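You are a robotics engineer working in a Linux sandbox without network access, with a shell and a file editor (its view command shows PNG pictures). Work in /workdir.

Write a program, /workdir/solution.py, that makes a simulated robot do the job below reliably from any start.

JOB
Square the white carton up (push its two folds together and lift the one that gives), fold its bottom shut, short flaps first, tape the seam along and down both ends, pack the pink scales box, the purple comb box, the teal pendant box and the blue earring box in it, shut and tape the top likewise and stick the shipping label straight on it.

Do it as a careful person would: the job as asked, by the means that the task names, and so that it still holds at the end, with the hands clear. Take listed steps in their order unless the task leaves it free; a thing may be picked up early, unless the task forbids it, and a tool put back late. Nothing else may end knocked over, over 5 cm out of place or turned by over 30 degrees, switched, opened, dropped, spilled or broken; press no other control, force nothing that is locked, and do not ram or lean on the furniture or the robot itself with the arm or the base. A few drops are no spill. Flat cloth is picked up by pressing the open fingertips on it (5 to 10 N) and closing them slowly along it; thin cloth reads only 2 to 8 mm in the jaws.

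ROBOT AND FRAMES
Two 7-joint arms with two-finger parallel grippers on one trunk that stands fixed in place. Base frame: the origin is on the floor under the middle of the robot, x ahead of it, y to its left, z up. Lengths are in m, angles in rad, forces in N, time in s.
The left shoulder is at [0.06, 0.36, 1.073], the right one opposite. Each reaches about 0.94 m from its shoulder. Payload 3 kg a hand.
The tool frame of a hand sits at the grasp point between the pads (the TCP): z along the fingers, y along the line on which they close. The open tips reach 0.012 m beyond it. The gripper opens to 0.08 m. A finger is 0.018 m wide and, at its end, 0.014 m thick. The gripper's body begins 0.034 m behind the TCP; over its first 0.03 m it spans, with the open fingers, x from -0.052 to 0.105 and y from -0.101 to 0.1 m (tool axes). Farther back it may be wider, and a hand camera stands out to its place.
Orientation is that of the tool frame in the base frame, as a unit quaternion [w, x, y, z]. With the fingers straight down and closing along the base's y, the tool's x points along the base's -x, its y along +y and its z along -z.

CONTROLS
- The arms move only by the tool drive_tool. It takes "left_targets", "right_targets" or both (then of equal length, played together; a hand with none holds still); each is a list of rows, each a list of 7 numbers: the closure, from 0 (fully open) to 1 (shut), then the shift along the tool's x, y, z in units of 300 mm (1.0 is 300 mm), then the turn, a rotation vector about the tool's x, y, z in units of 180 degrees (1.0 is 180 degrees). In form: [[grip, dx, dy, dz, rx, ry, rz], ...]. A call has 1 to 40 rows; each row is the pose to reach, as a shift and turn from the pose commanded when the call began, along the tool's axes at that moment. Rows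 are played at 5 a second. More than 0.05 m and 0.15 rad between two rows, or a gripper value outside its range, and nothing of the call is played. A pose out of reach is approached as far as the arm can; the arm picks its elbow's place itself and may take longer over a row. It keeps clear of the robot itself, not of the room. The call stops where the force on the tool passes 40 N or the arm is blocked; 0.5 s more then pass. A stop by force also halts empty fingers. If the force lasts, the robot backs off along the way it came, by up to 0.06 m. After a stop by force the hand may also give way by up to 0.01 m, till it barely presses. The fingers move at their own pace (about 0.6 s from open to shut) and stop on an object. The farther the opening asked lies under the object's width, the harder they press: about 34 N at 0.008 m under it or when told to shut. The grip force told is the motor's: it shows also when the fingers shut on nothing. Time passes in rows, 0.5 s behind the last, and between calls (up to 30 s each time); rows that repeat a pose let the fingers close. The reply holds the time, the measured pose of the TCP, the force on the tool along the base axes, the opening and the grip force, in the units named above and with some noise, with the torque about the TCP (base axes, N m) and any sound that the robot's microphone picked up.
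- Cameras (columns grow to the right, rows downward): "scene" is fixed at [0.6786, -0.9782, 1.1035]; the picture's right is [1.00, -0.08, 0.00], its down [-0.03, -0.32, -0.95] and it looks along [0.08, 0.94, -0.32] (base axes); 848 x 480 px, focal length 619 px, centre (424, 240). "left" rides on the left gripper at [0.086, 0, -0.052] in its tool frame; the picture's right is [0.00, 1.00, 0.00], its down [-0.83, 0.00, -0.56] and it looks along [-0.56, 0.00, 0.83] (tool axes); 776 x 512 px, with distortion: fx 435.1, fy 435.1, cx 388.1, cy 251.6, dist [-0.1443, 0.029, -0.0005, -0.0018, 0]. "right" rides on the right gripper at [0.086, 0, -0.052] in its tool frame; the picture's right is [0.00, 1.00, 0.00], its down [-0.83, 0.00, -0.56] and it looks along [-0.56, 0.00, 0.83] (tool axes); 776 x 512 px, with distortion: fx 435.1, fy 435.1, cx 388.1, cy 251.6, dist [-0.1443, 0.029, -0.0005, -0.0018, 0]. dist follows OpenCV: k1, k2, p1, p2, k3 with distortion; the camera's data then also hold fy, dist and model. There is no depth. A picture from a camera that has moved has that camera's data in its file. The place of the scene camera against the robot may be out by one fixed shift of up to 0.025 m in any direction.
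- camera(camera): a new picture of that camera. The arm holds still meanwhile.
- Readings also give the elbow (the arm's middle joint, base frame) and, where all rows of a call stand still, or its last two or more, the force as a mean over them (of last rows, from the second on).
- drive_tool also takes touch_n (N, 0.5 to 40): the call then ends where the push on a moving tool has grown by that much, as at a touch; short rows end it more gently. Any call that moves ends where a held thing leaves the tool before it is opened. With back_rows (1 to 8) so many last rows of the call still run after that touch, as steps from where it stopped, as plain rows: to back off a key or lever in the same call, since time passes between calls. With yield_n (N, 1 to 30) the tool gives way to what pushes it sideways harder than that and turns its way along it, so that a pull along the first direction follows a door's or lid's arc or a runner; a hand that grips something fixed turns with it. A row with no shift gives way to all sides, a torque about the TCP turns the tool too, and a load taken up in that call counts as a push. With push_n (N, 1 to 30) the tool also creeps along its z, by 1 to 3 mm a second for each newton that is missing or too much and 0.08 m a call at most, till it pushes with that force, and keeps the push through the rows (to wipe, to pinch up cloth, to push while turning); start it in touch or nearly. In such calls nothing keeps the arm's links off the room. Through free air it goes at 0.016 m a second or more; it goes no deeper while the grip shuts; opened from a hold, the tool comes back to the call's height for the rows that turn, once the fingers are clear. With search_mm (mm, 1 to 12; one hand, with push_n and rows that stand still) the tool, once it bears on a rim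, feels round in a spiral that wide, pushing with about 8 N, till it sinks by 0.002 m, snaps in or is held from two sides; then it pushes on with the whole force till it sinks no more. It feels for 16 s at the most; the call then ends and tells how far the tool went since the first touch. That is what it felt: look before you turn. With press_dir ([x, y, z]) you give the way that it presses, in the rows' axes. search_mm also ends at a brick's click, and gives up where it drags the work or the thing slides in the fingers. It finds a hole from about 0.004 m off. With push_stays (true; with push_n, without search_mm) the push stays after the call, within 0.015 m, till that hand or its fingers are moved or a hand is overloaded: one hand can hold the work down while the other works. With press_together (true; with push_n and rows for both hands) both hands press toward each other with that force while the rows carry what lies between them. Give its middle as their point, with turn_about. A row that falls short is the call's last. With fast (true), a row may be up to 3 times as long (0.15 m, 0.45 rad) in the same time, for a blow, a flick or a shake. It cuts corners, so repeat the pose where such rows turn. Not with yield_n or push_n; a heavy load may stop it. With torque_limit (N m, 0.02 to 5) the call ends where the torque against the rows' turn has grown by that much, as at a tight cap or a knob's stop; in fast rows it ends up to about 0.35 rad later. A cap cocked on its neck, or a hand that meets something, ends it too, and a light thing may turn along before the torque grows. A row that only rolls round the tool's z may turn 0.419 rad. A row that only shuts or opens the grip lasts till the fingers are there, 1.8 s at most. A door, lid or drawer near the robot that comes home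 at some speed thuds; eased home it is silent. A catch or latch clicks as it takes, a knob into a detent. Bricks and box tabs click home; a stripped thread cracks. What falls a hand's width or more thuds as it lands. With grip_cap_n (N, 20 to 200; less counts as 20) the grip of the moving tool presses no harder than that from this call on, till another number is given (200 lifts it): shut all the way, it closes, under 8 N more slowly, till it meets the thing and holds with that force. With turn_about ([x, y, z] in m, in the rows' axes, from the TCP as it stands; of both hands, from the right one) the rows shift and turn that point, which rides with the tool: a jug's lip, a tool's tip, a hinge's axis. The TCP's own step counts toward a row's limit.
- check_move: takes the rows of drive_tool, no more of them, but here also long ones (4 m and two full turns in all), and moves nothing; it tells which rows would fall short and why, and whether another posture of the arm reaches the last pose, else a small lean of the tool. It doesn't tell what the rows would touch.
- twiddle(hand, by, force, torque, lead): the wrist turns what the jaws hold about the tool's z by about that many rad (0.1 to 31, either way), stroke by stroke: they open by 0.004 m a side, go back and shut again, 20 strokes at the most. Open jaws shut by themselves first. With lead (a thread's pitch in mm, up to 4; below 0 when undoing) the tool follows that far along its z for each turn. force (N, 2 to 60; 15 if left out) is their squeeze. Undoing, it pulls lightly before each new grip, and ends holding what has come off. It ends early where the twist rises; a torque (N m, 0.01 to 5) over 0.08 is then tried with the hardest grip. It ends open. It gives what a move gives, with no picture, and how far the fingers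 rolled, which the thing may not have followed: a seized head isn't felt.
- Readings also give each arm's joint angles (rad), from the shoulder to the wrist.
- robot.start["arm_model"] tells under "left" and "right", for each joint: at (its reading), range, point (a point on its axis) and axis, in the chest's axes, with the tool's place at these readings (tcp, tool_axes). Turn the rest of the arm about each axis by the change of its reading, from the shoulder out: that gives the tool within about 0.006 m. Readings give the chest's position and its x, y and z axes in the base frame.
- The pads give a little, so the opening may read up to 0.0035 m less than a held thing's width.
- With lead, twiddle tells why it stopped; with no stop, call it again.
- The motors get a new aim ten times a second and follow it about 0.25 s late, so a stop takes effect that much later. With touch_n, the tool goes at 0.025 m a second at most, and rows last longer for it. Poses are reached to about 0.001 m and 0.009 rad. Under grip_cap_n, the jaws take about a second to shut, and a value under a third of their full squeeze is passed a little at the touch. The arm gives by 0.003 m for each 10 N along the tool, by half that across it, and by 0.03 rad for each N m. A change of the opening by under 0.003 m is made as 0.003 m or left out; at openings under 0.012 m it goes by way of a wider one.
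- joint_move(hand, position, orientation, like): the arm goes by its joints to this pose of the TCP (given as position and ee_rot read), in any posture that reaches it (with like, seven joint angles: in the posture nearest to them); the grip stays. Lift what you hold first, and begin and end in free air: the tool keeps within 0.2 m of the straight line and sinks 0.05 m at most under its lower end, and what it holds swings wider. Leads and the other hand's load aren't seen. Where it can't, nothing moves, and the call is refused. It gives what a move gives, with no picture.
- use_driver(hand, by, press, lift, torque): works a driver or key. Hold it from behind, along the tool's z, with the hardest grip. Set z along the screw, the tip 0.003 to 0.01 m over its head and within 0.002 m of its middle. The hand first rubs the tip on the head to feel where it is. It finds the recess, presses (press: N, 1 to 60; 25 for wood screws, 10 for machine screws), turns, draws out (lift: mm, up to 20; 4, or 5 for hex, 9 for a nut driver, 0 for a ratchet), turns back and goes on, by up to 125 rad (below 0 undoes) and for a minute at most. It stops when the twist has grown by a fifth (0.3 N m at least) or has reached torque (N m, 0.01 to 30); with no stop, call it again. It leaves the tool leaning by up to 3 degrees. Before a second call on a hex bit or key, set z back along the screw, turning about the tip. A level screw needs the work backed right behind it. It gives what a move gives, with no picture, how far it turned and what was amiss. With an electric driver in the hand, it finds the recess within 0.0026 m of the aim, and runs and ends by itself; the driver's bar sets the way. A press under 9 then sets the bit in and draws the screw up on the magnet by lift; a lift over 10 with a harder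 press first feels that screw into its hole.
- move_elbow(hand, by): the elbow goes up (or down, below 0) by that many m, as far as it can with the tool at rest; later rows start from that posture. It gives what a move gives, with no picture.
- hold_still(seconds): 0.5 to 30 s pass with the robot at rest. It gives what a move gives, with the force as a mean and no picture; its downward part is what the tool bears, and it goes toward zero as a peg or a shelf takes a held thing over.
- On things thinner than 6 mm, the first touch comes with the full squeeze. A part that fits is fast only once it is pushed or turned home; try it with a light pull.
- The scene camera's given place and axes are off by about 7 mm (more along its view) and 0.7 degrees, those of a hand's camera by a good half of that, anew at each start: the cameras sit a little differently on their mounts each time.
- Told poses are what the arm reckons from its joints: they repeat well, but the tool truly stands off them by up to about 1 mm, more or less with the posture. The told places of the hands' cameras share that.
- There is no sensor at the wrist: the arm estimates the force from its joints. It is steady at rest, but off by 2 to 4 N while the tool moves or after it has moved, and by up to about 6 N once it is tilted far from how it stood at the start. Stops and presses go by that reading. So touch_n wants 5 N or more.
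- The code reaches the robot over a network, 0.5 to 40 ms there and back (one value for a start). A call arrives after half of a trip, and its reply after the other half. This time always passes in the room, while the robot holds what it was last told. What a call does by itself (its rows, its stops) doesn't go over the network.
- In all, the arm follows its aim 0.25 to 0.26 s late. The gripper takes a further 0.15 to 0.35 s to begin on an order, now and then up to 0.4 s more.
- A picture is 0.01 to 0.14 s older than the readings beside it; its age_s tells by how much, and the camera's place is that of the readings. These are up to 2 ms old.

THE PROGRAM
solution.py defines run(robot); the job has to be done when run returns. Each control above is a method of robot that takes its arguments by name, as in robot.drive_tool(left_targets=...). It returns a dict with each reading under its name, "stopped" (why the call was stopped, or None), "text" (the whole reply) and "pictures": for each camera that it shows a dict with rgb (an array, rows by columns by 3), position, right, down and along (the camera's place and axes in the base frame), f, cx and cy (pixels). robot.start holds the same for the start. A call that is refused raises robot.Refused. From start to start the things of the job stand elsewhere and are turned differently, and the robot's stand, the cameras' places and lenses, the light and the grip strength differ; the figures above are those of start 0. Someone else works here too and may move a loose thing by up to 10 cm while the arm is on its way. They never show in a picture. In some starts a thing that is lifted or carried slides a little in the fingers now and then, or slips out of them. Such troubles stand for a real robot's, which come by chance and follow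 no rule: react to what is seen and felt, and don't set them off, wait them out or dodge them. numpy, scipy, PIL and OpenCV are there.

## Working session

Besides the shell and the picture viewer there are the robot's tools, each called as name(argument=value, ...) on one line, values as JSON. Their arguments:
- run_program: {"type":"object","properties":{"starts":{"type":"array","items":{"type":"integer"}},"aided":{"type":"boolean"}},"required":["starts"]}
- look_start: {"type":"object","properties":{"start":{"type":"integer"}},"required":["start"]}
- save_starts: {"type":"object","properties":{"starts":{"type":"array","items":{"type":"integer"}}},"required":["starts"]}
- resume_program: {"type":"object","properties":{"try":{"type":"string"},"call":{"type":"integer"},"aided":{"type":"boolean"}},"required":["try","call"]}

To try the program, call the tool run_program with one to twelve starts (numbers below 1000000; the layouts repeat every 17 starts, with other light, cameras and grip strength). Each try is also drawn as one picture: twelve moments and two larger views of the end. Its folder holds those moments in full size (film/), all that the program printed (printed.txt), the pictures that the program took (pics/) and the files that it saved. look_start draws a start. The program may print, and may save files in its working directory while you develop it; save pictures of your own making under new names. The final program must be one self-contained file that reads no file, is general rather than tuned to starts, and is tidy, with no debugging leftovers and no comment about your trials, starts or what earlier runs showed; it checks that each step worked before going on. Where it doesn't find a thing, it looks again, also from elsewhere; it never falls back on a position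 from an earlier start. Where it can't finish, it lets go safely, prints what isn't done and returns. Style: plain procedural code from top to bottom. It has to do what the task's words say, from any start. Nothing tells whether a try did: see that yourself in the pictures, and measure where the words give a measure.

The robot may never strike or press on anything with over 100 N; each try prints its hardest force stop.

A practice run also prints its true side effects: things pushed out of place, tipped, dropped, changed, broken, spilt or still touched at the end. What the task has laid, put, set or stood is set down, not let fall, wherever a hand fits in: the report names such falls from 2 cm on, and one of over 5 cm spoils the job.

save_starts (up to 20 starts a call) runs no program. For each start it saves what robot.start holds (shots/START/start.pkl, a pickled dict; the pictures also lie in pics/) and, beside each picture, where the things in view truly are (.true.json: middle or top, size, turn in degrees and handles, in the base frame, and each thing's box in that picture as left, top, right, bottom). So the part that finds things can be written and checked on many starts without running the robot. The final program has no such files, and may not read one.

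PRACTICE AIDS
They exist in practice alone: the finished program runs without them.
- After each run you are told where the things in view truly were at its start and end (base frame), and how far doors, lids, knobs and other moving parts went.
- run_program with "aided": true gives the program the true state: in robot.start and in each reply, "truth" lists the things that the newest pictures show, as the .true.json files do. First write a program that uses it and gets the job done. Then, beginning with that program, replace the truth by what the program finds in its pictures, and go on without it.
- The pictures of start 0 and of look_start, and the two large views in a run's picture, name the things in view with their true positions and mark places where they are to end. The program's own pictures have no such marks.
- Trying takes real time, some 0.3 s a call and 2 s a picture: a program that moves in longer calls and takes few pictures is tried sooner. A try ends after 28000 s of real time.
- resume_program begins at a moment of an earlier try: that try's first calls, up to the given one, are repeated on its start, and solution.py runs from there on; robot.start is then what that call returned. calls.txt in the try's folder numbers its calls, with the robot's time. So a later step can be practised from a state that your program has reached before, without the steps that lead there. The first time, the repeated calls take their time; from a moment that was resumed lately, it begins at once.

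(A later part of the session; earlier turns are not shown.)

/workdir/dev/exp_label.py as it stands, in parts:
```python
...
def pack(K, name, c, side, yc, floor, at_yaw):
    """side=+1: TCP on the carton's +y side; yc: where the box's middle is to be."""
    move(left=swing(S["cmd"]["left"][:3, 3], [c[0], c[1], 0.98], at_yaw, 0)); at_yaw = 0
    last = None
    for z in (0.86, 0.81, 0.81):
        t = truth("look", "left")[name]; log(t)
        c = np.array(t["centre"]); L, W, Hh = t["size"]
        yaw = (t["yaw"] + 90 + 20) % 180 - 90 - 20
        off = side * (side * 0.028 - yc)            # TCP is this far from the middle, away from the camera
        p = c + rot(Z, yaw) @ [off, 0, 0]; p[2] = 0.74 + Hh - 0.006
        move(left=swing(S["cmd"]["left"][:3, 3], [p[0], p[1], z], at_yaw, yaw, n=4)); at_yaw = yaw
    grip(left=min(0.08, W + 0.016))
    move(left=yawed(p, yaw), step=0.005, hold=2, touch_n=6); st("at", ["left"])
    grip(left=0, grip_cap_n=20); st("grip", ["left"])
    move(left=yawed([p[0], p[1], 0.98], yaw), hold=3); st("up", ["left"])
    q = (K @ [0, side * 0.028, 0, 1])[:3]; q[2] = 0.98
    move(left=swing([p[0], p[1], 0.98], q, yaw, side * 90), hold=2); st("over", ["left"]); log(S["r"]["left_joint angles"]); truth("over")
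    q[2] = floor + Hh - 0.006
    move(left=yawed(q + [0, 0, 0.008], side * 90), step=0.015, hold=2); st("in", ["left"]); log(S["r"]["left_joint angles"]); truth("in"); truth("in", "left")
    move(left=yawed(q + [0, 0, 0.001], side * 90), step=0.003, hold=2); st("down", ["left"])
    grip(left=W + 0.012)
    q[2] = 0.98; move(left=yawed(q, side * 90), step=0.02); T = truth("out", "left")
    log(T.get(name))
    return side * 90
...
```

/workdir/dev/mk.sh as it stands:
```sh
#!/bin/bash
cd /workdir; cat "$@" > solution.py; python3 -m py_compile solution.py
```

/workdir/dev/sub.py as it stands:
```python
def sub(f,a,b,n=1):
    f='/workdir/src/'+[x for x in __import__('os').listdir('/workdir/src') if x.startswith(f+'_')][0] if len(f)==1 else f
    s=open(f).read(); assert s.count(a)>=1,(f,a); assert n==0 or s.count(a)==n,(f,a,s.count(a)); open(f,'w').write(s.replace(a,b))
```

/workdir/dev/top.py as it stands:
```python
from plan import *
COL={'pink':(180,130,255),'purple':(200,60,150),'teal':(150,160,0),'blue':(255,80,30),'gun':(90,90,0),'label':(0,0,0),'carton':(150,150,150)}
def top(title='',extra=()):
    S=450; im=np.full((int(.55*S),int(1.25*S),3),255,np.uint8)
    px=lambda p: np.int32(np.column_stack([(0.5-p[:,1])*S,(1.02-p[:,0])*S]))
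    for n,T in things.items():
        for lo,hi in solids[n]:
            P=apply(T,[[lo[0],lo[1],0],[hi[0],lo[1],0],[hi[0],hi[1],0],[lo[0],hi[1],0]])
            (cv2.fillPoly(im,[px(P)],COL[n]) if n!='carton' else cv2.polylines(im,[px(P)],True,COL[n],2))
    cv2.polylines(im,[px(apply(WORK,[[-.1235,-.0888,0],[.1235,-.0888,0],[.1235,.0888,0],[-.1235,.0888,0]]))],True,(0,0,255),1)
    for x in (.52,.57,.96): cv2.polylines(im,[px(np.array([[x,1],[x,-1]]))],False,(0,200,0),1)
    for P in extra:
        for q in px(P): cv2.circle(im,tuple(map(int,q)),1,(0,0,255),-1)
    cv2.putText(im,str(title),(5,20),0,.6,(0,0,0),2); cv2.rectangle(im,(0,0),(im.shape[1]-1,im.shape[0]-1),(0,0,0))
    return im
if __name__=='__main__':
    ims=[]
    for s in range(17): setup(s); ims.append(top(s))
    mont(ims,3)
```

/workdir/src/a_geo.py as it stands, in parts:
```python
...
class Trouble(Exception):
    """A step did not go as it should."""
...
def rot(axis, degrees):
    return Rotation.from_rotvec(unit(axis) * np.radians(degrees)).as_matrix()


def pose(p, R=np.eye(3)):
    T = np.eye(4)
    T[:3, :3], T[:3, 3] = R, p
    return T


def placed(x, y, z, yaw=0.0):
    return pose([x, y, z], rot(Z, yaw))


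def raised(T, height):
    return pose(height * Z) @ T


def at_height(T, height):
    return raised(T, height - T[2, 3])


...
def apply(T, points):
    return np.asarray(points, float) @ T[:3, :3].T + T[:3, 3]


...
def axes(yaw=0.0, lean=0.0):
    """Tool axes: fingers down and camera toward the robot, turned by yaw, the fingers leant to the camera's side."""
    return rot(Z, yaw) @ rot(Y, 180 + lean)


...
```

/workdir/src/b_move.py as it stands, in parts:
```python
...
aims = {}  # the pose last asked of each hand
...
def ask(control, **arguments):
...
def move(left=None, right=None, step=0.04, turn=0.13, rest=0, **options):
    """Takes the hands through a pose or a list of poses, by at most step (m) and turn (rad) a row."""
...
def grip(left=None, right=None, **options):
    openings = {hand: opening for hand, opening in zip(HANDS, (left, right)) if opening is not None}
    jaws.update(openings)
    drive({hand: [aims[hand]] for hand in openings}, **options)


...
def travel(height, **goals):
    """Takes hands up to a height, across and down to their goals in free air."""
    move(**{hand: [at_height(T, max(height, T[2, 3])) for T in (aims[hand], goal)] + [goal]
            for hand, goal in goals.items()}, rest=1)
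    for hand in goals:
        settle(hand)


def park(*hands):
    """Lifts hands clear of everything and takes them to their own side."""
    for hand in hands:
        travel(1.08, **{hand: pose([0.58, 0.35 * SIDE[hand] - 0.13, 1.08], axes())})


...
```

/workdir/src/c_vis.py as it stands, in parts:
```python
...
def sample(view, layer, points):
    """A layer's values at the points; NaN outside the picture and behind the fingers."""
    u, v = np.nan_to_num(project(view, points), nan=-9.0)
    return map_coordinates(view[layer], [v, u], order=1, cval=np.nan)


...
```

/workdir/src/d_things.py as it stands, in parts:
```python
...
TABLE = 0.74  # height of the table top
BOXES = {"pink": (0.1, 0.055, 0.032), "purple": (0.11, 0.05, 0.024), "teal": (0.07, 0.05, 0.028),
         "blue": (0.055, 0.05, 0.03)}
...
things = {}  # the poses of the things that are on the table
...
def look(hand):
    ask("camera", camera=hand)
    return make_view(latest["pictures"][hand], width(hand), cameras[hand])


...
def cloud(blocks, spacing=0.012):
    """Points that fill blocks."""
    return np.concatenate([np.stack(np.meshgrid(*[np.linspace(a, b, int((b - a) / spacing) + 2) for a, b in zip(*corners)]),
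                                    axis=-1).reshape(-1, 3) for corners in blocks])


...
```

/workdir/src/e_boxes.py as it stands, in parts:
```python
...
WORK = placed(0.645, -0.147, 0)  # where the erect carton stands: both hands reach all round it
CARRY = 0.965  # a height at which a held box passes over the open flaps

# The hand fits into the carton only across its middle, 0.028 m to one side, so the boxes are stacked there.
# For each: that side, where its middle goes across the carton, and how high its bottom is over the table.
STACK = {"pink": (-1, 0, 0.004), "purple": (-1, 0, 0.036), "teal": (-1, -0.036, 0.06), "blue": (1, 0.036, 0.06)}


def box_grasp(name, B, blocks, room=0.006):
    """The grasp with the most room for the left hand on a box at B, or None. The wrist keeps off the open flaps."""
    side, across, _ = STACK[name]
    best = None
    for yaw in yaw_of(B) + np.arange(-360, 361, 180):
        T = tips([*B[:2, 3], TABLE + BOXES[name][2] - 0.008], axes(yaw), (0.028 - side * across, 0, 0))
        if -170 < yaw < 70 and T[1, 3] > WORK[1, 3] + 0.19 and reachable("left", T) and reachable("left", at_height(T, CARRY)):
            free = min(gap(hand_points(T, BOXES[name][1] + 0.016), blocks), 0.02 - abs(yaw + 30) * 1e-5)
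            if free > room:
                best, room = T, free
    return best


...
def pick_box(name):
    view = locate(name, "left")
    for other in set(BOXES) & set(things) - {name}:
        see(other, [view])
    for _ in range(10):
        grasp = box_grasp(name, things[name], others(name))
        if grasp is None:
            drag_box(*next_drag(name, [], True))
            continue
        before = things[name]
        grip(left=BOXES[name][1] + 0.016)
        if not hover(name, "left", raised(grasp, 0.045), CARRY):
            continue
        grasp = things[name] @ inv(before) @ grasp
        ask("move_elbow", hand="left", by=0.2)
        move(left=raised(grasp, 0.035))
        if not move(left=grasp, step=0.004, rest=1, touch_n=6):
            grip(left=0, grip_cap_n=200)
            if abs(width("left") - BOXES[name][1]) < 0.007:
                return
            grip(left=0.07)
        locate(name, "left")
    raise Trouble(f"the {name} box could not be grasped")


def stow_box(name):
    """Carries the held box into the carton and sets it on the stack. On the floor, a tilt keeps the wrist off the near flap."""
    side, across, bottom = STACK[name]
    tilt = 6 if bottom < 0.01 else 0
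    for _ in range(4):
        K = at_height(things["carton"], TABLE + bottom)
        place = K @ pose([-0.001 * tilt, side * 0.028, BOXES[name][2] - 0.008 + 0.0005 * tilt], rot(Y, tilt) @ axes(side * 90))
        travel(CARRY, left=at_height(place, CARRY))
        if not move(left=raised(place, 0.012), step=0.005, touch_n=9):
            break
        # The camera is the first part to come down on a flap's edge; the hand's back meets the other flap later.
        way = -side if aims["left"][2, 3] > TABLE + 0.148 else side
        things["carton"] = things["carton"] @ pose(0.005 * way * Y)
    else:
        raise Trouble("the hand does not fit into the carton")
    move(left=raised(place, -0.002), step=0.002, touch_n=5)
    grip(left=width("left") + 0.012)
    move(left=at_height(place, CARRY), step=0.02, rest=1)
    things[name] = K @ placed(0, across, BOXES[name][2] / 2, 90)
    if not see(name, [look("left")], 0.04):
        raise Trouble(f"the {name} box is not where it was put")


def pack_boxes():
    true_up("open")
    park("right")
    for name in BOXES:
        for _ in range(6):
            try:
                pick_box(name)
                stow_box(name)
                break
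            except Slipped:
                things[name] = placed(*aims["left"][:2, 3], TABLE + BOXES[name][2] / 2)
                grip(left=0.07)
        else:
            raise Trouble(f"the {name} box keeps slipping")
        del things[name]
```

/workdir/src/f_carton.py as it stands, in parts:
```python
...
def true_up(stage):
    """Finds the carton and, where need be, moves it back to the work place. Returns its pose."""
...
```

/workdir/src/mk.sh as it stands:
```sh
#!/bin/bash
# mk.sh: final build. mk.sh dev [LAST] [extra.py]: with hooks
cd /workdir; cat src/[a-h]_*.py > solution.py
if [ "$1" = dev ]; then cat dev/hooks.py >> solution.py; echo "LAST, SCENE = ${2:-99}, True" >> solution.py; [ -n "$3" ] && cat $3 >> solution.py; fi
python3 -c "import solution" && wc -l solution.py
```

```bash
cd /workdir && PYTHONPATH=dev python3 - <<'E'
from sub import sub
s=open('src/e_boxes.py').read()
s=s.replace('''CARRY = 0.965  # a height at which a held box passes over the open flaps

# The hand fits into the carton only across its middle, 0.028 m to one side, so the boxes are stacked there.
# For each: that side, where its middle goes across the carton, and how high its bottom is over the table.
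STACK = {"pink": (-1, 0, 0.004), "purple": (-1, 0, 0.036), "teal": (-1, -0.036, 0.06), "blue": (1, 0.036, 0.06)}
''','''CARRY = 0.98  # a height at which a held box passes over the open flaps

# The hand fits into the carton only across its middle, 0.028 m to one side, so the boxes are stacked there. For each:
# that side, where its middle goes across the carton, how high its bottom is, and how far above that it is held.
STACK = {"pink": (1, 0, 0.004, 0.023), "purple": (1, 0, 0.036, 0.016),
         "teal": (-1, -0.036, 0.06, 0.016), "blue": (1, 0.036, 0.06, 0.016)}
''')
s=s.replace('''    side, across, _ = STACK[name]
''','''    side, across, _, hold = STACK[name]
''')
s=s.replace('TABLE + BOXES[name][2] - 0.008], axes(yaw)','TABLE + hold], axes(yaw)')
s=s.replace('WORK[1, 3] + 0.19 and','WORK[1, 3] + 0.23 and').replace('abs(yaw + 30) * 1e-5','abs(yaw - 60 * side) * 1e-5')
s=s.replace('''        ask("move_elbow", hand="left", by=0.2)
''','').replace('grip(left=0, grip_cap_n=200)','grip(left=0, grip_cap_n=20)')
a=s.index('def stow_box')
s=s[:a]+'''def stow_box(name):
    """Carries the held box into the carton and sets it on the stack. Down on the floor, a tilt keeps the wrist clear."""
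    side, _, bottom, hold = STACK[name]
    tilt = 7 if bottom < 0.01 else 0
    K, R = at_height(things["carton"], TABLE), rot(Y, tilt) @ axes(side * 90)
    travel(CARRY, left=at_height(K @ pose(0.028 * Y, R), CARRY))
    for _ in range(4):
        place = K @ pose([-0.001 * tilt, side * 0.028, bottom + hold + 0.0004 * tilt], R)
        move(left=at_height(place, CARRY - 0.02), rest=1)
        if not move(left=raised(place, 0.012), step=0.005, touch_n=9) or aims["left"][2, 3] < TABLE + 0.11:
            break
        # The camera is the first part to come down on a flap's edge; the hand's back meets the other flap later.
        K = K @ pose(0.005 * (-side if aims["left"][2, 3] > TABLE + 0.148 else side) * Y)
    else:
        raise Trouble("the hand does not fit into the carton")
    if aims["left"][2, 3] < place[2, 3] + 0.014:
        move(left=at_height(place, TABLE + 0.028), step=0.002, touch_n=5)
    grip(left=BOXES[name][1] + 0.012)
    move(left=at_height(place, CARRY - 0.02), step=0.02)


def in_carton(name):
    """Looks into the open carton from above for a box's colour."""
    K = things["carton"]
    travel(CARRY - 0.02, left=at_height(K @ pose(0.02 * X + 0.015 * Y, axes(-90)), CARRY + 0.04))
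    spots = apply(K, cloud([([-0.11, -0.075, 0], [0.11, 0.075, 0])], 0.005))
    return np.nansum(sample(look("left"), name, spots) > 0.5) > 30


def pack_boxes():
    true_up("open")
    park("right")
    for name in BOXES:
        for _ in range(6):
            try:
                pick_box(name)
                stow_box(name)
            except Slipped:
                grip(left=BOXES[name][1] + 0.012)
            things[name] = placed(*aims["left"][:2, 3], TABLE + BOXES[name][2] / 2)
            if in_carton(name):
                break
        else:
            raise Trouble(f"the {name} box could not be packed")
        del things[name]
'''
open('src/e_boxes.py','w').write(s)
E
grep -n "def in_carton" -A6 src/e_boxes.py | head -3; cd dev; (timeout 550 python3 t.py 1 &  timeout 550 python3 t.py 2; wait)
```

```text
155:def in_carton(name):
156-    """Looks into the open carton from above for a box's colour."""
157-    K = things["carton"]
0 of 102 drags 170 max time 3.2561323642730713
0 5 there is no room to take the purple box [ 0.8481 -0.0369]
11 5 there is no room to take the purple box [0.8014 0.015 ]
15 5 there is no room to take the purple box [0.7755 0.007 ]
3 of 102 drags 166 max time 3.2860419750213623
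```

```bash
cd /workdir && PYTHONPATH=dev python3 - <<'E'
from sub import sub
sub('e','''at_height(K @ pose(0.02 * X + 0.015 * Y, axes(-90)), CARRY + 0.04))''','''at_height(K, CARRY) @ pose([0, 0, 0], axes(90 * STACK[name][0])))''')
E
src/mk.sh dev
```

```text
1184 solution.py
```

resume_program(try="051_start9", call=169, aided=true)

```text
start 9: the program ran to its end; ended at 928 s after 248 calls; force stops 0; side effects: none; picture: runs/053_start9/film.png
truly, at the start (base frame, m): white carton middle [0.725, -0.065, 0.742], turned -90.0 degrees; pink scales box middle [0.586, 0.123, 0.756], turned 176.0 degrees; white carton inside top [0.68, -0.065, 0.828], turned -90.0 degrees; purple comb box middle [0.718, 0.169, 0.752], turned 80.0 degrees; teal pendant box middle [0.59, 0.364, 0.754], turned -85.0 degrees; blue earring box middle [0.723, 0.354, 0.755], turned 147.0 degrees; shipping label middle [0.83, 0.17, 0.815], turned -90.0 degrees; white carton back bottom flap middle [0.631, -0.235, 0.752], turned to 0.0 degrees (shut 90.0, open 0.0); white carton right bottom flap middle [0.635, -0.27, 0.745], turned to -0.0 degrees (shut 90.0, open 0.0); white carton front bottom flap middle [0.631, -0.065, 0.742], turned to 0.0 degrees (shut 90.0, open 0.0); white carton left bottom flap middle [0.635, -0.03, 0.749], turned to 0.0 degrees (shut 90.0, open 0.0); white carton back wall middle [0.725, -0.235, 0.752], turned to 178.0 degrees (shut 90.0, open 0.0); white carton right wall middle [0.725, -0.271, 0.745], turned to 2.0 degrees (shut 90.0, open 0.0); white carton left wall middle [0.725, -0.03, 0.749], turned to 2.0 degrees (shut 90.0, open 0.0); white carton back top flap middle [0.819, -0.235, 0.752], turned to 0.0 degrees (shut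 90.0, open 0.0); white carton right top flap middle [0.815, -0.27, 0.745], turned to -0.0 degrees (shut 90.0, open 0.0)
truly, at the end (base frame, m): white carton middle [0.638, -0.061, 0.793], turned 1.0 degrees; shipping label middle [0.646, -0.102, 0.845], turned -89.0 degrees; white carton back top flap middle [0.641, -0.192, 0.843], turned to 90.1 degrees (shut 90.0, open 0.0); white carton back wall middle [0.642, -0.235, 0.792], turned to 90.2 degrees (shut 90.0, open 0.0); white carton right top flap middle [0.719, -0.147, 0.839], turned to 89.9 degrees (shut 90.0, open 0.0); white carton left top flap middle [0.562, -0.15, 0.839], turned to 89.9 degrees (shut 90.0, open 0.0); teal tape gun middle [0.736, -0.479, 0.769], turned 4.0 degrees; white carton front top flap middle [0.639, -0.105, 0.843], turned to 90.2 degrees (shut 90.0, open 0.0); white carton back bottom flap middle [0.641, -0.192, 0.742], turned to 89.9 degrees (shut 90.0, open 0.0); white carton right wall middle [0.762, -0.146, 0.793], turned to 89.8 degrees (shut 90.0, open 0.0); label feeder middle [0.856, 0.17, 0.777], turned -90.0 degrees; white carton left wall middle [0.518, -0.151, 0.793], turned to 89.8 degrees (shut 90.0, open 0.0)
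truly, parts that move: white carton back bottom flap turns from 90 (shut) to 0 (open) degrees: 0 at the start, 0 to 89.9 on the way, 89.9 at the end; white carton right bottom flap turns from 90 (shut) to 0 (open) degrees: -0 at the start, -0 to 89.7 on the way, 89.7 at the end; white carton front bottom flap turns from 90 (shut) to 0 (open) degrees: 0 at the start, 0 to 89.8 on the way, 89.8 at the end; white carton left bottom flap turns from 90 (shut) to 0 (open) degrees: 0 at the start, 0 to 89.7 on the way, 89.7 at the end; white carton back wall turns from 90 (shut) to 0 (open) degrees: 178 at the start, 90.2 to 178 on the way, 90.2 at the end; white carton right wall turns from 90 (shut) to 0 (open) degrees: 2 at the start, 2 to 89.8 on the way, 89.8 at the end; white carton left wall turns from 90 (shut) to 0 (open) degrees: 2 at the start, 2 to 89.8 on the way, 89.8 at the end; white carton back top flap turns from 90 (shut) to 0 (open) degrees: 0 at the start, 0 to 90.3 on the way, 90.1 at the end
```

```bash
cd /workdir; grep -v "pic v" runs/053_start9/log.txt | grep -E "STEP|see|TOUCH|stopped|heard: (thud|crack|snap)|leant|reach|DONE" | cut -c1-190 | head -120
```

```text
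#### STEP 5 pack the boxes at call 169 t387 real 0
   see carton True 0.69 [ 0.6431 -0.1462] 0.2  0.6s
   see pink True 1.00 [0.6078 0.1819] -4.3 err [2 0 0] -0 0.2s
   see blue True 0.73 [0.7242 0.3549] -32.7 err [1 1 0] 0 0.2s
   see teal True 1.00 [0.5917 0.3639] -85.8 err [2 0 0] -1 0.2s
   see purple True 1.00 [0.7203 0.168 ] -100.5 err [ 2 -1  0] -1 0.2s
   see pink True 0.81 [0.6066 0.1829] -4.2 err [1 1 0] -0 0.2s
189 t430 pack_boxes/stow_box:647 l[635, -119, 770] F[0, 1, 1] w54 TOUCH
   see purple True 0.94 [0.72   0.1689] -100.9 err [2 0 0] -1 0.2s
   see blue True 0.98 [0.7254 0.3552] -33.2 err [2 1 0] -0 0.2s
   see teal False 0.39 [0.5917 0.3639] -85.8 err [2 0 0] -1 0.2s
   see purple True 0.90 [0.7192 0.17  ] -100.7 err [1 1 0] -1 0.2s
201 t450 pick_box/drag_box:588 l[720, 169, 776] F[0, 0, 1] w19 TOUCH
   see purple True 0.94 [0.6604 0.1697] -102.7 err [1 0 0] -1 0.2s
   see purple True 0.92 [0.6589 0.1715] -102.3 err [0 1 0] -0 0.2s
216 t485 pack_boxes/stow_box:647 l[643, -118, 795] F[1, 1, 2] w49 TOUCH
   see teal True 1.00 [0.5905 0.3641] -85.8 err [1 0 0] -1 0.2s
   see blue True 0.70 [0.7265 0.3522] -27.2 err [ 4 -2  0] 6 0.2s
   see teal True 0.92 [0.5895 0.3649] -86.0 err [-1  1  0] -1 0.2s
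230 t510 stow_box/travel:181 l[622, 76, 979] F[0, 2, 0] w34 heard: thud stopped in row 14 (left hand): the held thing left the tool; the commanded pose is now the measured one
   see teal True 1.00 [0.617  0.1305] -89.3 err [1 1 0] -0 0.2s
   see blue True 1.00 [0.7264 0.3547] -33.0 err [3 1 0] -0 0.2s
   see teal True 0.99 [0.6154 0.1307] -89.2 err [-1  1  0] -0 0.2s
245 t542 pack_boxes/stow_box:647 l[643, -174, 818] F[0, 1, 1] w49 TOUCH
   see blue True 0.68 [0.7295 0.3566] -123.7 err [6 3 0] -1 0.2s
   see blue True 0.76 [0.724  0.3555] -33.5 err [1 1 0] -0 0.2s
   see blue True 0.74 [0.7241 0.3536] -34.2 err [1 0 0] -1 0.2s
262 t569 stow_box/travel:181 l[718, 359, 966] F[0, 0, 1] w29 stopped in row 6 (left hand): the held thing left the tool; the commanded pose is now the measured one
   see blue True 0.59 [0.7261 0.3028] -65.9 err [ 5 -7  0] 1 0.2s
   see blue True 0.82 [0.7216 0.3103] 23.3 err [1 0 0] 0 0.2s
   see blue True 0.58 [0.7214 0.3117] 23.0 err [0 2 0] -0 0.2s
275 t596 pick_box/drag_box:588 l[721, 312, 782] F[0, 1, 0] w21 TOUCH
   see blue True 0.63 [0.7206 0.3288] 20.9  0.2s
   see blue True 0.86 [0.7224 0.3305] 23.0  0.2s
290 t625 pack_boxes/stow_box:647 l[643, -118, 818] F[1, 1, 2] w49 TOUCH
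#### STEP 6 fold the top shut at call 294 t630 real 168
   see carton True 0.69 [ 0.6428 -0.1459] 0.4  0.7s
#### STEP 7 tape the top at call 311 t678 real 204
   see carton True 0.74 [ 0.6427 -0.1469] 1.3  0.6s
   see gun True 0.91 [ 0.7362 -0.4787] 3.8 err [ 1 -1  0] 1 0.5s
   see gun True 0.66 [ 0.7356 -0.4792] 4.1 err [ 1 -1  0] 1 0.5s
   see gun True 0.82 [ 0.7336 -0.4791] 3.7 err [-1 -1  0] 1 0.5s
357 t786 lay_tape/roll:946 r[414, -154, 957] F[-3, -2, -5] w22 heard: snap
362 t812 tape_seam/put_gun_back:916 r[688, -499, 769] F[0, 0, -2] w22 TOUCH
   see carton True 0.58 [ 0.6461 -0.1447] 1.8  0.6s
#### STEP 8 stick the label on at call 374 t840 real 394
   see carton True 0.59 [ 0.6461 -0.1449] 1.4  0.6s
   see label True 0.77 [0.8305 0.1699] -0.1 err [1 0 0] -0 0.5s
   see label True 0.74 [0.8299 0.1707] -0.2 err [0 1 0] -0 0.5s
DONE real 478
```

View /workdir/runs/053_start9/film.png

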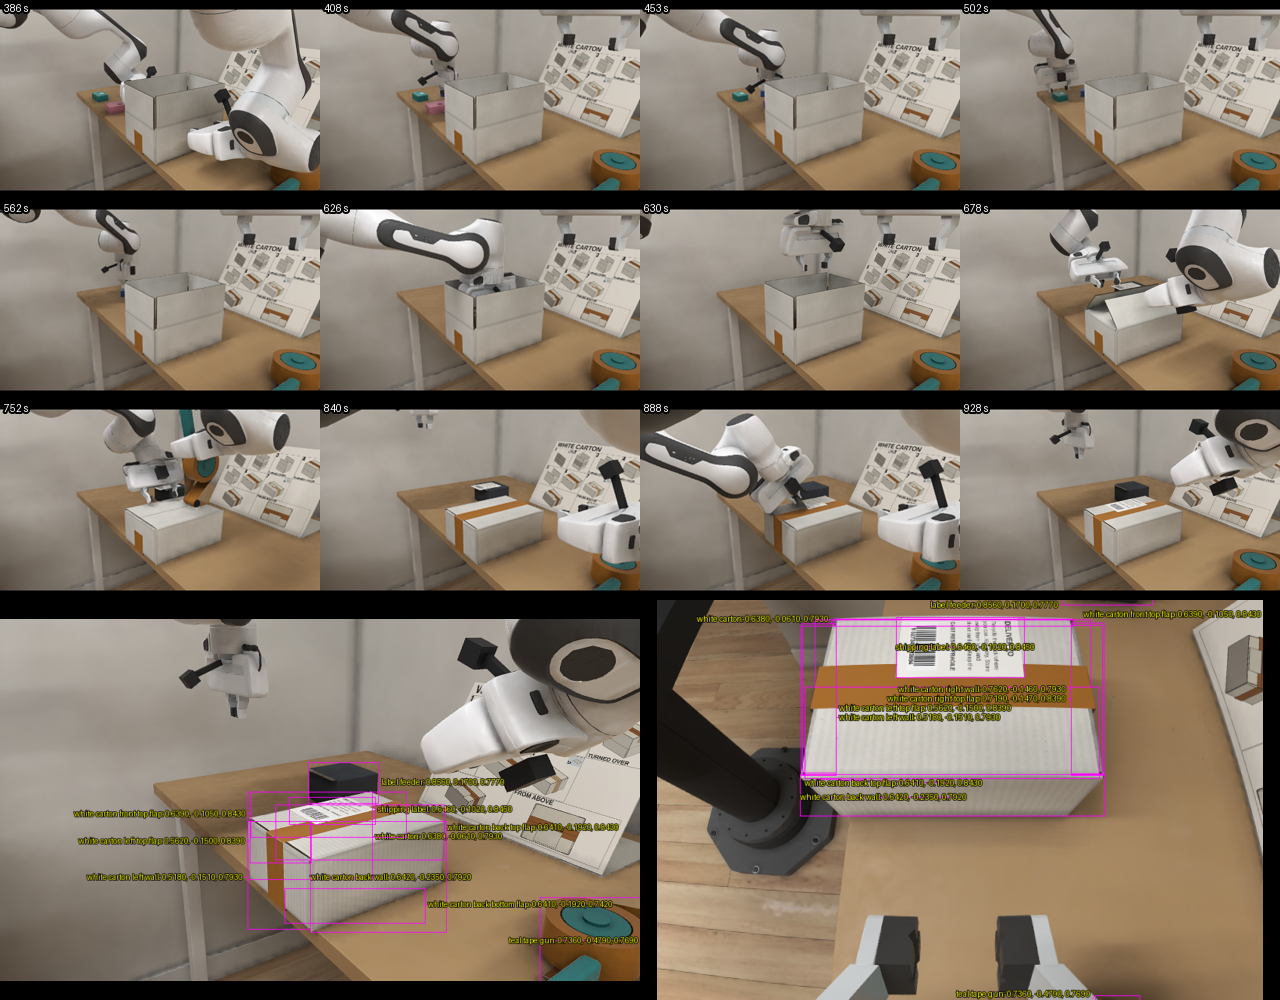

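run_program(starts=[0,2,5,8,13,15], aided=true)

```text
start 0: the program ran to its end; ended at 31 s after 21 calls; force stops 0; side effects: none; picture: runs/054_start0/film.png
truly, at the start (base frame, m): white carton middle [0.72, -0.217, 0.742], turned -93.0 degrees; pink scales box middle [0.696, -0.006, 0.756], turned -88.0 degrees; white carton inside top [0.676, -0.215, 0.828], turned -93.0 degrees; purple comb box middle [0.782, 0.021, 0.752], turned -83.0 degrees; teal pendant box middle [0.607, 0.011, 0.754], turned -93.0 degrees; blue earring box middle [0.684, 0.168, 0.755], turned 101.0 degrees; shipping label middle [0.897, 0.11, 0.815], turned -62.0 degrees; white carton front bottom flap middle [0.627, -0.213, 0.742], turned to 0.0 degrees (shut 90.0, open 0.0); white carton left bottom flap middle [0.632, -0.178, 0.749], turned to 0.0 degrees (shut 90.0, open 0.0); white carton back bottom flap middle [0.619, -0.382, 0.752], turned to 0.0 degrees (shut 90.0, open 0.0); white carton right bottom flap middle [0.621, -0.418, 0.745], turned to -0.0 degrees (shut 90.0, open 0.0); white carton left wall middle [0.722, -0.182, 0.749], turned to 2.0 degrees (shut 90.0, open 0.0); white carton back wall middle [0.713, -0.387, 0.752], turned to 178.0 degrees (shut 90.0, open 0.0); white carton right wall middle [0.711, -0.422, 0.745], turned to 2.0 degrees (shut 90.0, open 0.0); white carton left top flap middle [0.812, -0.186, 0.749], turned to 0.0 degrees (shut 90.0, open 0.0); white carton front top flap middle [0.814, -0.221, 0.742], turned to 0.0 degrees (shut 90.0, open 0.0)
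truly, at the end (base frame, m): white carton middle [0.72, -0.217, 0.742], turned -93.0 degrees; pink scales box middle [0.696, 0.032, 0.756], turned -88.0 degrees; white carton inside top [0.676, -0.215, 0.828], turned -93.0 degrees; purple comb box middle [0.782, 0.021, 0.752], turned -83.0 degrees; teal pendant box middle [0.607, 0.011, 0.754], turned -93.0 degrees; blue earring box middle [0.684, 0.168, 0.755], turned 101.0 degrees; shipping label middle [0.897, 0.11, 0.815], turned -62.0 degrees; white carton left wall middle [0.722, -0.182, 0.749], turned to 2.0 degrees (shut 90.0, open 0.0); white carton back wall middle [0.713, -0.387, 0.752], turned to 178.0 degrees (shut 90.0, open 0.0); white carton right wall middle [0.711, -0.422, 0.745], turned to 2.0 degrees (shut 90.0, open 0.0); white carton left bottom flap middle [0.632, -0.178, 0.749], turned to 0.0 degrees (shut 90.0, open 0.0); white carton back bottom flap middle [0.619, -0.382, 0.752], turned to 0.0 degrees (shut 90.0, open 0.0); white carton right bottom flap middle [0.621, -0.418, 0.745], turned to -0.0 degrees (shut 90.0, open 0.0); white carton left top flap middle [0.812, -0.186, 0.749], turned to 0.0 degrees (shut 90.0, open 0.0); white carton back top flap middle [0.806, -0.391, 0.752], turned to 0.0 degrees (shut 90.0, open 0.0); white carton right top flap middle [0.801, -0.426, 0.745], turned to -0.0 degrees (shut 90.0, open 0.0)
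truly, parts that move: white carton front bottom flap turns from 90 (shut) to 0 (open) degrees: 0 at the start, 0 to 0 on the way, 0 at the end; white carton left bottom flap turns from 90 (shut) to 0 (open) degrees: 0 at the start, 0 to 0 on the way, 0 at the end; white carton back bottom flap turns from 90 (shut) to 0 (open) degrees: 0 at the start, 0 to 0 on the way, 0 at the end; white carton right bottom flap turns from 90 (shut) to 0 (open) degrees: -0 at the start, -0 to -0 on the way, -0 at the end; white carton left wall turns from 90 (shut) to 0 (open) degrees: 2 at the start, 2 to 2 on the way, 2 at the end; white carton back wall turns from 90 (shut) to 0 (open) degrees: 178 at the start, 178 to 178 on the way, 178 at the end; white carton right wall turns from 90 (shut) to 0 (open) degrees: 2 at the start, 2 to 2 on the way, 2 at the end; white carton left top flap turns from 90 (shut) to 0 (open) degrees: 0 at the start, 0 to 0 on the way, 0 at the end
TROUBLE square the carton up the arm stopped: a pose is out of reach

start 2: the program ran to its end; ended at 17 s after 12 calls; force stops 0; side effects: none; picture: runs/054_start2/film.png
truly, at the start (base frame, m): white carton middle [0.714, -0.199, 0.742], turned -104.0 degrees; pink scales box middle [0.788, 0.205, 0.756], turned 79.0 degrees; white carton inside top [0.671, -0.188, 0.828], turned -104.0 degrees; purple comb box middle [0.601, 0.095, 0.752], turned 98.0 degrees; teal pendant box middle [0.62, 0.264, 0.754], turned -76.0 degrees; blue earring box middle [0.693, 0.162, 0.755], turned 74.0 degrees; shipping label middle [0.824, 0.056, 0.815], turned -85.0 degrees; white carton back bottom flap middle [0.582, -0.341, 0.752], turned to 0.0 degrees (shut 90.0, open 0.0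); white carton back wall middle [0.673, -0.364, 0.752], turned to 178.0 degrees (shut 90.0, open 0.0); white carton right bottom flap middle [0.577, -0.376, 0.745], turned to -0.0 degrees (shut 90.0, open 0.0); white carton front bottom flap middle [0.623, -0.176, 0.742], turned to 0.0 degrees (shut 90.0, open 0.0); white carton right wall middle [0.664, -0.398, 0.745], turned to 2.0 degrees (shut 90.0, open 0.0); white carton left bottom flap middle [0.635, -0.143, 0.749], turned to 0.0 degrees (shut 90.0, open 0.0); white carton left wall middle [0.722, -0.165, 0.749], turned to 2.0 degrees (shut 90.0, open 0.0); white carton back top flap middle [0.764, -0.387, 0.752], turned to 0.0 degrees (shut 90.0, open 0.0); white carton right top flap middle [0.751, -0.42, 0.745], turned to -0.0 degrees (shut 90.0, open 0.0)
truly, at the end (base frame, m): pink scales box middle [0.788, 0.205, 0.756], turned 79.0 degrees; white carton inside top [0.671, -0.188, 0.828], turned -104.0 degrees; purple comb box middle [0.601, 0.095, 0.752], turned 98.0 degrees; teal pendant box middle [0.62, 0.264, 0.754], turned -76.0 degrees; blue earring box middle [0.693, 0.162, 0.755], turned 74.0 degrees; shipping label middle [0.824, 0.056, 0.815], turned -85.0 degrees; white carton right wall middle [0.664, -0.398, 0.745], turned to 2.0 degrees (shut 90.0, open 0.0); white carton back wall middle [0.673, -0.364, 0.752], turned to 178.0 degrees (shut 90.0, open 0.0); white carton left wall middle [0.722, -0.165, 0.749], turned to 2.0 degrees (shut 90.0, open 0.0); white carton right bottom flap middle [0.577, -0.376, 0.745], turned to -0.0 degrees (shut 90.0, open 0.0); white carton back bottom flap middle [0.582, -0.341, 0.752], turned to 0.0 degrees (shut 90.0, open 0.0); white carton left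 bottom flap middle [0.635, -0.143, 0.749], turned to 0.0 degrees (shut 90.0, open 0.0); white carton right top flap middle [0.751, -0.42, 0.745], turned to -0.0 degrees (shut 90.0, open 0.0); white carton back top flap middle [0.764, -0.387, 0.752], turned to 0.0 degrees (shut 90.0, open 0.0); white carton left top flap middle [0.81, -0.187, 0.749], turned to 0.0 degrees (shut 90.0, open 0.0); white carton front bottom flap middle [0.623, -0.176, 0.742], turned to 0.0 degrees (shut 90.0, open 0.0)
truly, parts that move: white carton back bottom flap turns from 90 (shut) to 0 (open) degrees: 0 at the start, 0 to 0 on the way, 0 at the end; white carton back wall turns from 90 (shut) to 0 (open) degrees: 178 at the start, 178 to 178 on the way, 178 at the end; white carton right bottom flap turns from 90 (shut) to 0 (open) degrees: -0 at the start, -0 to -0 on the way, -0 at the end; white carton front bottom flap turns from 90 (shut) to 0 (open) degrees: 0 at the start, 0 to 0 on the way, 0 at the end; white carton right wall turns from 90 (shut) to 0 (open) degrees: 2 at the start, 2 to 2 on the way, 2 at the end; white carton left bottom flap turns from 90 (shut) to 0 (open) degrees: 0 at the start, 0 to 0 on the way, 0 at the end; white carton left wall turns from 90 (shut) to 0 (open) degrees: 2 at the start, 2 to 2 on the way, 2 at the end; white carton back top flap turns from 90 (shut) to 0 (open) degrees: 0 at the start, 0 to 0 on the way, 0 at the end
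TROUBLE square the carton up the arm stopped: a pose is out of reach

start 5: the program ran to its end; ended at 1026 s after 462 calls; force stops 0; side effects: none; picture: runs/054_start5/film.png
truly, at the start (base frame, m): white carton middle [0.673, -0.078, 0.742], turned -73.0 degrees; pink scales box middle [0.608, 0.122, 0.756], turned -85.0 degrees; white carton inside top [0.63, -0.091, 0.828], turned -73.0 degrees; purple comb box middle [0.728, 0.158, 0.752], turned 64.0 degrees; teal pendant box middle [0.654, 0.281, 0.754], turned -78.0 degrees; blue earring box middle [0.829, 0.331, 0.755], turned 131.0 degrees; shipping label middle [0.876, 0.142, 0.815], turned -112.0 degrees; white carton back wall middle [0.722, -0.241, 0.752], turned to 178.0 degrees (shut 90.0, open 0.0); white carton back bottom flap middle [0.632, -0.268, 0.752], turned to 0.0 degrees (shut 90.0, open 0.0); white carton front bottom flap middle [0.583, -0.105, 0.742], turned to 0.0 degrees (shut 90.0, open 0.0); white carton left wall middle [0.662, -0.044, 0.749], turned to 2.0 degrees (shut 90.0, open 0.0); white carton left bottom flap middle [0.576, -0.071, 0.749], turned to 0.0 degrees (shut 90.0, open 0.0); white carton right wall middle [0.732, -0.274, 0.745], turned to 2.0 degrees (shut 90.0, open 0.0); white carton right bottom flap middle [0.646, -0.3, 0.745], turned to -0.0 degrees (shut 90.0, open 0.0); white carton back top flap middle [0.812, -0.213, 0.752], turned to 0.0 degrees (shut 90.0, open 0.0); white carton front top flap middle [0.762, -0.051, 0.742], turned to 0.0 degrees (shut 90.0, open 0.0)
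truly, at the end (base frame, m): white carton middle [0.645, -0.062, 0.792], turned 1.0 degrees; shipping label middle [0.876, 0.142, 0.815], turned -112.0 degrees; label feeder middle [0.9, 0.132, 0.777], turned -112.0 degrees; teal tape gun middle [0.773, -0.512, 0.769], turned -13.0 degrees; white carton front top flap middle [0.646, -0.105, 0.843], turned to 89.7 degrees (shut 90.0, open 0.0); white carton right top flap middle [0.726, -0.148, 0.839], turned to 89.7 degrees (shut 90.0, open 0.0); white carton right wall middle [0.769, -0.148, 0.792], turned to 89.4 degrees (shut 90.0, open 0.0); white carton back wall middle [0.649, -0.236, 0.792], turned to 90.6 degrees (shut 90.0, open 0.0); white carton back top flap middle [0.648, -0.193, 0.843], turned to 89.5 degrees (shut 90.0, open 0.0); white carton front bottom flap middle [0.646, -0.105, 0.742], turned to 90.0 degrees (shut 90.0, open 0.0); white carton left top flap middle [0.568, -0.15, 0.839], turned to 89.7 degrees (shut 90.0, open 0.0); white carton back bottom flap middle [0.648, -0.193, 0.742], turned to 90.0 degrees (shut 90.0, open 0.0); white carton left wall middle [0.525, -0.151, 0.792], turned to 89.4 degrees (shut 90.0, open 0.0); white carton left bottom flap middle [0.568, -0.15, 0.746], turned to 89.8 degrees (shut 90.0, open 0.0); carton leaflet middle [1.104, -0.2, 0.873], turned -94.0 degrees
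truly, parts that move: white carton back wall turns from 90 (shut) to 0 (open) degrees: 178 at the start, 45 to 178 on the way, 90.6 at the end; white carton back bottom flap turns from 90 (shut) to 0 (open) degrees: 0 at the start, 0 to 90.3 on the way, 90 at the end; white carton front bottom flap turns from 90 (shut) to 0 (open) degrees: 0 at the start, 0 to 90.3 on the way, 90 at the end; white carton left wall turns from 90 (shut) to 0 (open) degrees: 2 at the start, 2 to 135 on the way, 89.4 at the end; white carton left bottom flap turns from 90 (shut) to 0 (open) degrees: 0 at the start, 0 to 166.7 on the way, 89.8 at the end; white carton right wall turns from 90 (shut) to 0 (open) degrees: 2 at the start, 2 to 135 on the way, 89.4 at the end; white carton right bottom flap turns from 90 (shut) to 0 (open) degrees: -0 at the start, -0 to 155.7 on the way, 89.9 at the end; white carton back top flap turns from 90 (shut) to 0 (open) degrees: 0 at the start, 0 to 89.6 on the way, 89.5 at the end
TROUBLE stick the label on the arm stopped: a pose is out of reach

start 8: the program ran to its end; ended at 17 s after 12 calls; force stops 0; side effects: none; picture: runs/054_start8/film.png
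truly, at the start (base frame, m): white carton middle [0.718, -0.184, 0.742], turned -95.0 degrees; pink scales box middle [0.653, 0.148, 0.756], turned -100.0 degrees; white carton inside top [0.673, -0.18, 0.828], turned -95.0 degrees; purple comb box middle [0.625, 0.032, 0.752], turned 15.0 degrees; teal pendant box middle [0.729, 0.29, 0.754], turned 44.0 degrees; blue earring box middle [0.768, 0.16, 0.755], turned -94.0 degrees; shipping label middle [0.75, 0.044, 0.815], turned -97.0 degrees; label feeder middle [0.775, 0.041, 0.777], turned -97.0 degrees; white carton left bottom flap middle [0.631, -0.141, 0.749], turned to 0.0 degrees (shut 90.0, open 0.0); white carton front bottom flap middle [0.624, -0.175, 0.742], turned to 0.0 degrees (shut 90.0, open 0.0); white carton back bottom flap middle [0.609, -0.345, 0.752], turned to 0.0 degrees (shut 90.0, open 0.0); white carton right bottom flap middle [0.61, -0.38, 0.745], turned to -0.0 degrees (shut 90.0, open 0.0); white carton left wall middle [0.721, -0.149, 0.749], turned to 2.0 degrees (shut 90.0, open 0.0); white carton back wall middle [0.703, -0.353, 0.752], turned to 178.0 degrees (shut 90.0, open 0.0); white carton right wall middle [0.7, -0.388, 0.745], turned to 2.0 degrees (shut 90.0, open 0.0)
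truly, at the end (base frame, m): pink scales box middle [0.653, 0.148, 0.756], turned -100.0 degrees; white carton inside top [0.673, -0.18, 0.828], turned -95.0 degrees; purple comb box middle [0.625, 0.032, 0.752], turned 15.0 degrees; teal pendant box middle [0.729, 0.29, 0.754], turned 44.0 degrees; blue earring box middle [0.768, 0.16, 0.755], turned -94.0 degrees; shipping label middle [0.75, 0.044, 0.815], turned -97.0 degrees; white carton right wall middle [0.7, -0.388, 0.745], turned to 2.0 degrees (shut 90.0, open 0.0); white carton back wall middle [0.703, -0.353, 0.752], turned to 178.0 degrees (shut 90.0, open 0.0); white carton left wall middle [0.721, -0.149, 0.749], turned to 2.0 degrees (shut 90.0, open 0.0); white carton left bottom flap middle [0.631, -0.141, 0.749], turned to 0.0 degrees (shut 90.0, open 0.0); white carton right bottom flap middle [0.61, -0.38, 0.745], turned to -0.0 degrees (shut 90.0, open 0.0); white carton right top flap middle [0.789, -0.396, 0.745], turned to -0.0 degrees (shut 90.0, open 0.0); white carton back bottom flap middle [0.609, -0.345, 0.752], turned to 0.0 degrees (shut 90.0, open 0.0); white carton back top flap middle [0.796, -0.361, 0.752], turned to 0.0 degrees (shut 90.0, open 0.0); white carton left top flap middle [0.81, -0.157, 0.749], turned to 0.0 degrees (shut 90.0, open 0.0); label feeder middle [0.775, 0.041, 0.777], turned -97.0 degrees
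truly, parts that move: white carton left bottom flap turns from 90 (shut) to 0 (open) degrees: 0 at the start, 0 to 0 on the way, 0 at the end; white carton front bottom flap turns from 90 (shut) to 0 (open) degrees: 0 at the start, 0 to 0 on the way, 0 at the end; white carton back bottom flap turns from 90 (shut) to 0 (open) degrees: 0 at the start, 0 to 0 on the way, 0 at the end; white carton right bottom flap turns from 90 (shut) to 0 (open) degrees: -0 at the start, -0 to -0 on the way, -0 at the end; white carton left wall turns from 90 (shut) to 0 (open) degrees: 2 at the start, 2 to 2 on the way, 2 at the end; white carton back wall turns from 90 (shut) to 0 (open) degrees: 178 at the start, 178 to 178 on the way, 178 at the end; white carton right wall turns from 90 (shut) to 0 (open) degrees: 2 at the start, 2 to 2 on the way, 2 at the end; white carton right top flap turns from 90 (shut) to 0 (open) degrees: -0 at the start, -0 to -0 on the way, -0 at the end
TROUBLE square the carton up the arm stopped: a pose is out of reach

start 13: the program ran to its end; ended at 39 s after 25 calls; force stops 0; side effects: none; picture: runs/054_start13/film.png
truly, at the start (base frame, m): white carton middle [0.725, -0.165, 0.742], turned -90.0 degrees; pink scales box middle [0.59, 0.014, 0.756], turned 118.0 degrees; white carton inside top [0.68, -0.165, 0.828], turned -90.0 degrees; purple comb box middle [0.746, 0.038, 0.752], turned 99.0 degrees; teal pendant box middle [0.628, 0.268, 0.754], turned -136.0 degrees; blue earring box middle [0.609, 0.157, 0.755], turned -46.0 degrees; shipping label middle [0.83, 0.07, 0.815], turned -90.0 degrees; white carton back bottom flap middle [0.631, -0.335, 0.752], turned to 0.0 degrees (shut 90.0, open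 0.0); white carton back wall middle [0.725, -0.335, 0.752], turned to 178.0 degrees (shut 90.0, open 0.0); white carton right bottom flap middle [0.635, -0.37, 0.745], turned to -0.0 degrees (shut 90.0, open 0.0); white carton front bottom flap middle [0.631, -0.165, 0.742], turned to 0.0 degrees (shut 90.0, open 0.0); white carton right wall middle [0.725, -0.371, 0.745], turned to 2.0 degrees (shut 90.0, open 0.0); white carton left bottom flap middle [0.635, -0.13, 0.749], turned to 0.0 degrees (shut 90.0, open 0.0); label feeder middle [0.856, 0.07, 0.777], turned -90.0 degrees; white carton left wall middle [0.725, -0.13, 0.749], turned to 2.0 degrees (shut 90.0, open 0.0); white carton back top flap middle [0.819, -0.335, 0.752], turned to 0.0 degrees (shut 90.0, open 0.0)
truly, at the end (base frame, m): pink scales box middle [0.61, 0.068, 0.756], turned 147.0 degrees; white carton inside top [0.68, -0.165, 0.828], turned -90.0 degrees; purple comb box middle [0.746, 0.038, 0.752], turned 99.0 degrees; teal pendant box middle [0.628, 0.268, 0.754], turned -136.0 degrees; blue earring box middle [0.609, 0.157, 0.755], turned -46.0 degrees; white carton left wall middle [0.725, -0.13, 0.749], turned to 2.0 degrees (shut 90.0, open 0.0); white carton right wall middle [0.725, -0.371, 0.745], turned to 2.0 degrees (shut 90.0, open 0.0); white carton left bottom flap middle [0.635, -0.13, 0.749], turned to 0.0 degrees (shut 90.0, open 0.0); white carton left top flap middle [0.815, -0.13, 0.749], turned to 0.0 degrees (shut 90.0, open 0.0); white carton back wall middle [0.725, -0.335, 0.752], turned to 178.0 degrees (shut 90.0, open 0.0); white carton front bottom flap middle [0.631, -0.165, 0.742], turned to 0.0 degrees (shut 90.0, open 0.0); white carton right bottom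 flap middle [0.635, -0.37, 0.745], turned to -0.0 degrees (shut 90.0, open 0.0); white carton right top flap middle [0.815, -0.37, 0.745], turned to -0.0 degrees (shut 90.0, open 0.0); white carton back bottom flap middle [0.631, -0.335, 0.752], turned to 0.0 degrees (shut 90.0, open 0.0); white carton back top flap middle [0.819, -0.335, 0.752], turned to 0.0 degrees (shut 90.0, open 0.0); teal tape gun middle [0.733, -0.576, 0.769], turned 2.0 degrees
truly, parts that move: white carton back bottom flap turns from 90 (shut) to 0 (open) degrees: 0 at the start, 0 to 0 on the way, 0 at the end; white carton back wall turns from 90 (shut) to 0 (open) degrees: 178 at the start, 178 to 178 on the way, 178 at the end; white carton right bottom flap turns from 90 (shut) to 0 (open) degrees: -0 at the start, -0 to -0 on the way, -0 at the end; white carton front bottom flap turns from 90 (shut) to 0 (open) degrees: 0 at the start, 0 to 0 on the way, 0 at the end; white carton right wall turns from 90 (shut) to 0 (open) degrees: 2 at the start, 2 to 2 on the way, 2 at the end; white carton left bottom flap turns from 90 (shut) to 0 (open) degrees: 0 at the start, 0 to 0 on the way, 0 at the end; white carton left wall turns from 90 (shut) to 0 (open) degrees: 2 at the start, 2 to 2 on the way, 2 at the end; white carton back top flap turns from 90 (shut) to 0 (open) degrees: 0 at the start, 0 to 0 on the way, 0 at the end
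TROUBLE square the carton up the arm stopped: a pose is out of reach

start 15: the program ran to its end; ended at 77 s after 42 calls; force stops 0; side effects: none; picture: runs/054_start15/film.png
truly, at the start (base frame, m): white carton middle [0.741, -0.165, 0.742], turned -83.0 degrees; pink scales box middle [0.603, 0.039, 0.756], turned -85.0 degrees; white carton inside top [0.697, -0.171, 0.828], turned -83.0 degrees; purple comb box middle [0.676, 0.067, 0.752], turned -91.0 degrees; teal pendant box middle [0.603, 0.249, 0.754], turned 89.0 degrees; blue earring box middle [0.698, 0.208, 0.755], turned 18.0 degrees; shipping label middle [0.845, 0.082, 0.815], turned -101.0 degrees; white carton back bottom flap middle [0.669, -0.346, 0.752], turned to 0.0 degrees (shut 90.0, open 0.0); white carton right bottom flap middle [0.678, -0.38, 0.745], turned to -0.0 degrees (shut 90.0, open 0.0); white carton back wall middle [0.762, -0.334, 0.752], turned to 178.0 degrees (shut 90.0, open 0.0); white carton front bottom flap middle [0.648, -0.177, 0.742], turned to 0.0 degrees (shut 90.0, open 0.0); white carton right wall middle [0.767, -0.369, 0.745], turned to 2.0 degrees (shut 90.0, open 0.0); white carton left bottom flap middle [0.648, -0.142, 0.749], turned to 0.0 degrees (shut 90.0, open 0.0); white carton left wall middle [0.737, -0.131, 0.749], turned to 2.0 degrees (shut 90.0, open 0.0); label feeder middle [0.87, 0.078, 0.777], turned -101.0 degrees; white carton back top flap middle [0.856, -0.322, 0.752], turned to 0.0 degrees (shut 90.0, open 0.0)
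truly, at the end (base frame, m): pink scales box middle [0.624, 0.119, 0.756], turned -85.0 degrees; white carton inside top [0.697, -0.171, 0.828], turned -83.0 degrees; purple comb box middle [0.756, 0.068, 0.752], turned -91.0 degrees; teal pendant box middle [0.603, 0.249, 0.754], turned 89.0 degrees; blue earring box middle [0.698, 0.208, 0.755], turned 18.0 degrees; shipping label middle [0.845, 0.082, 0.815], turned -101.0 degrees; white carton left wall middle [0.737, -0.131, 0.749], turned to 2.0 degrees (shut 90.0, open 0.0); white carton right wall middle [0.767, -0.369, 0.745], turned to 2.0 degrees (shut 90.0, open 0.0); white carton back wall middle [0.762, -0.334, 0.752], turned to 178.0 degrees (shut 90.0, open 0.0); teal tape gun middle [0.797, -0.518, 0.769], turned 5.0 degrees; white carton left bottom flap middle [0.648, -0.142, 0.749], turned to 0.0 degrees (shut 90.0, open 0.0); white carton right bottom flap middle [0.678, -0.38, 0.745], turned to -0.0 degrees (shut 90.0, open 0.0); white carton left top flap middle [0.826, -0.119, 0.749], turned to 0.0 degrees (shut 90.0, open 0.0); white carton back bottom flap middle [0.669, -0.346, 0.752], turned to 0.0 degrees (shut 90.0, open 0.0); white carton back top flap middle [0.856, -0.322, 0.752], turned to 0.0 degrees (shut 90.0, open 0.0); white carton front bottom flap middle [0.648, -0.177, 0.742], turned to 0.0 degrees (shut 90.0, open 0.0)
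truly, parts that move: white carton back bottom flap turns from 90 (shut) to 0 (open) degrees: 0 at the start, 0 to 0 on the way, 0 at the end; white carton right bottom flap turns from 90 (shut) to 0 (open) degrees: -0 at the start, -0 to -0 on the way, -0 at the end; white carton back wall turns from 90 (shut) to 0 (open) degrees: 178 at the start, 178 to 178 on the way, 178 at the end; white carton front bottom flap turns from 90 (shut) to 0 (open) degrees: 0 at the start, 0 to 0 on the way, 0 at the end; white carton right wall turns from 90 (shut) to 0 (open) degrees: 2 at the start, 2 to 2 on the way, 2 at the end; white carton left bottom flap turns from 90 (shut) to 0 (open) degrees: 0 at the start, 0 to 0 on the way, 0 at the end; white carton left wall turns from 90 (shut) to 0 (open) degrees: 2 at the start, 2 to 2 on the way, 2 at the end; white carton back top flap turns from 90 (shut) to 0 (open) degrees: 0 at the start, 0 to 0 on the way, 0 at the end
TROUBLE square the carton up the arm stopped: a pose is out of reach
```

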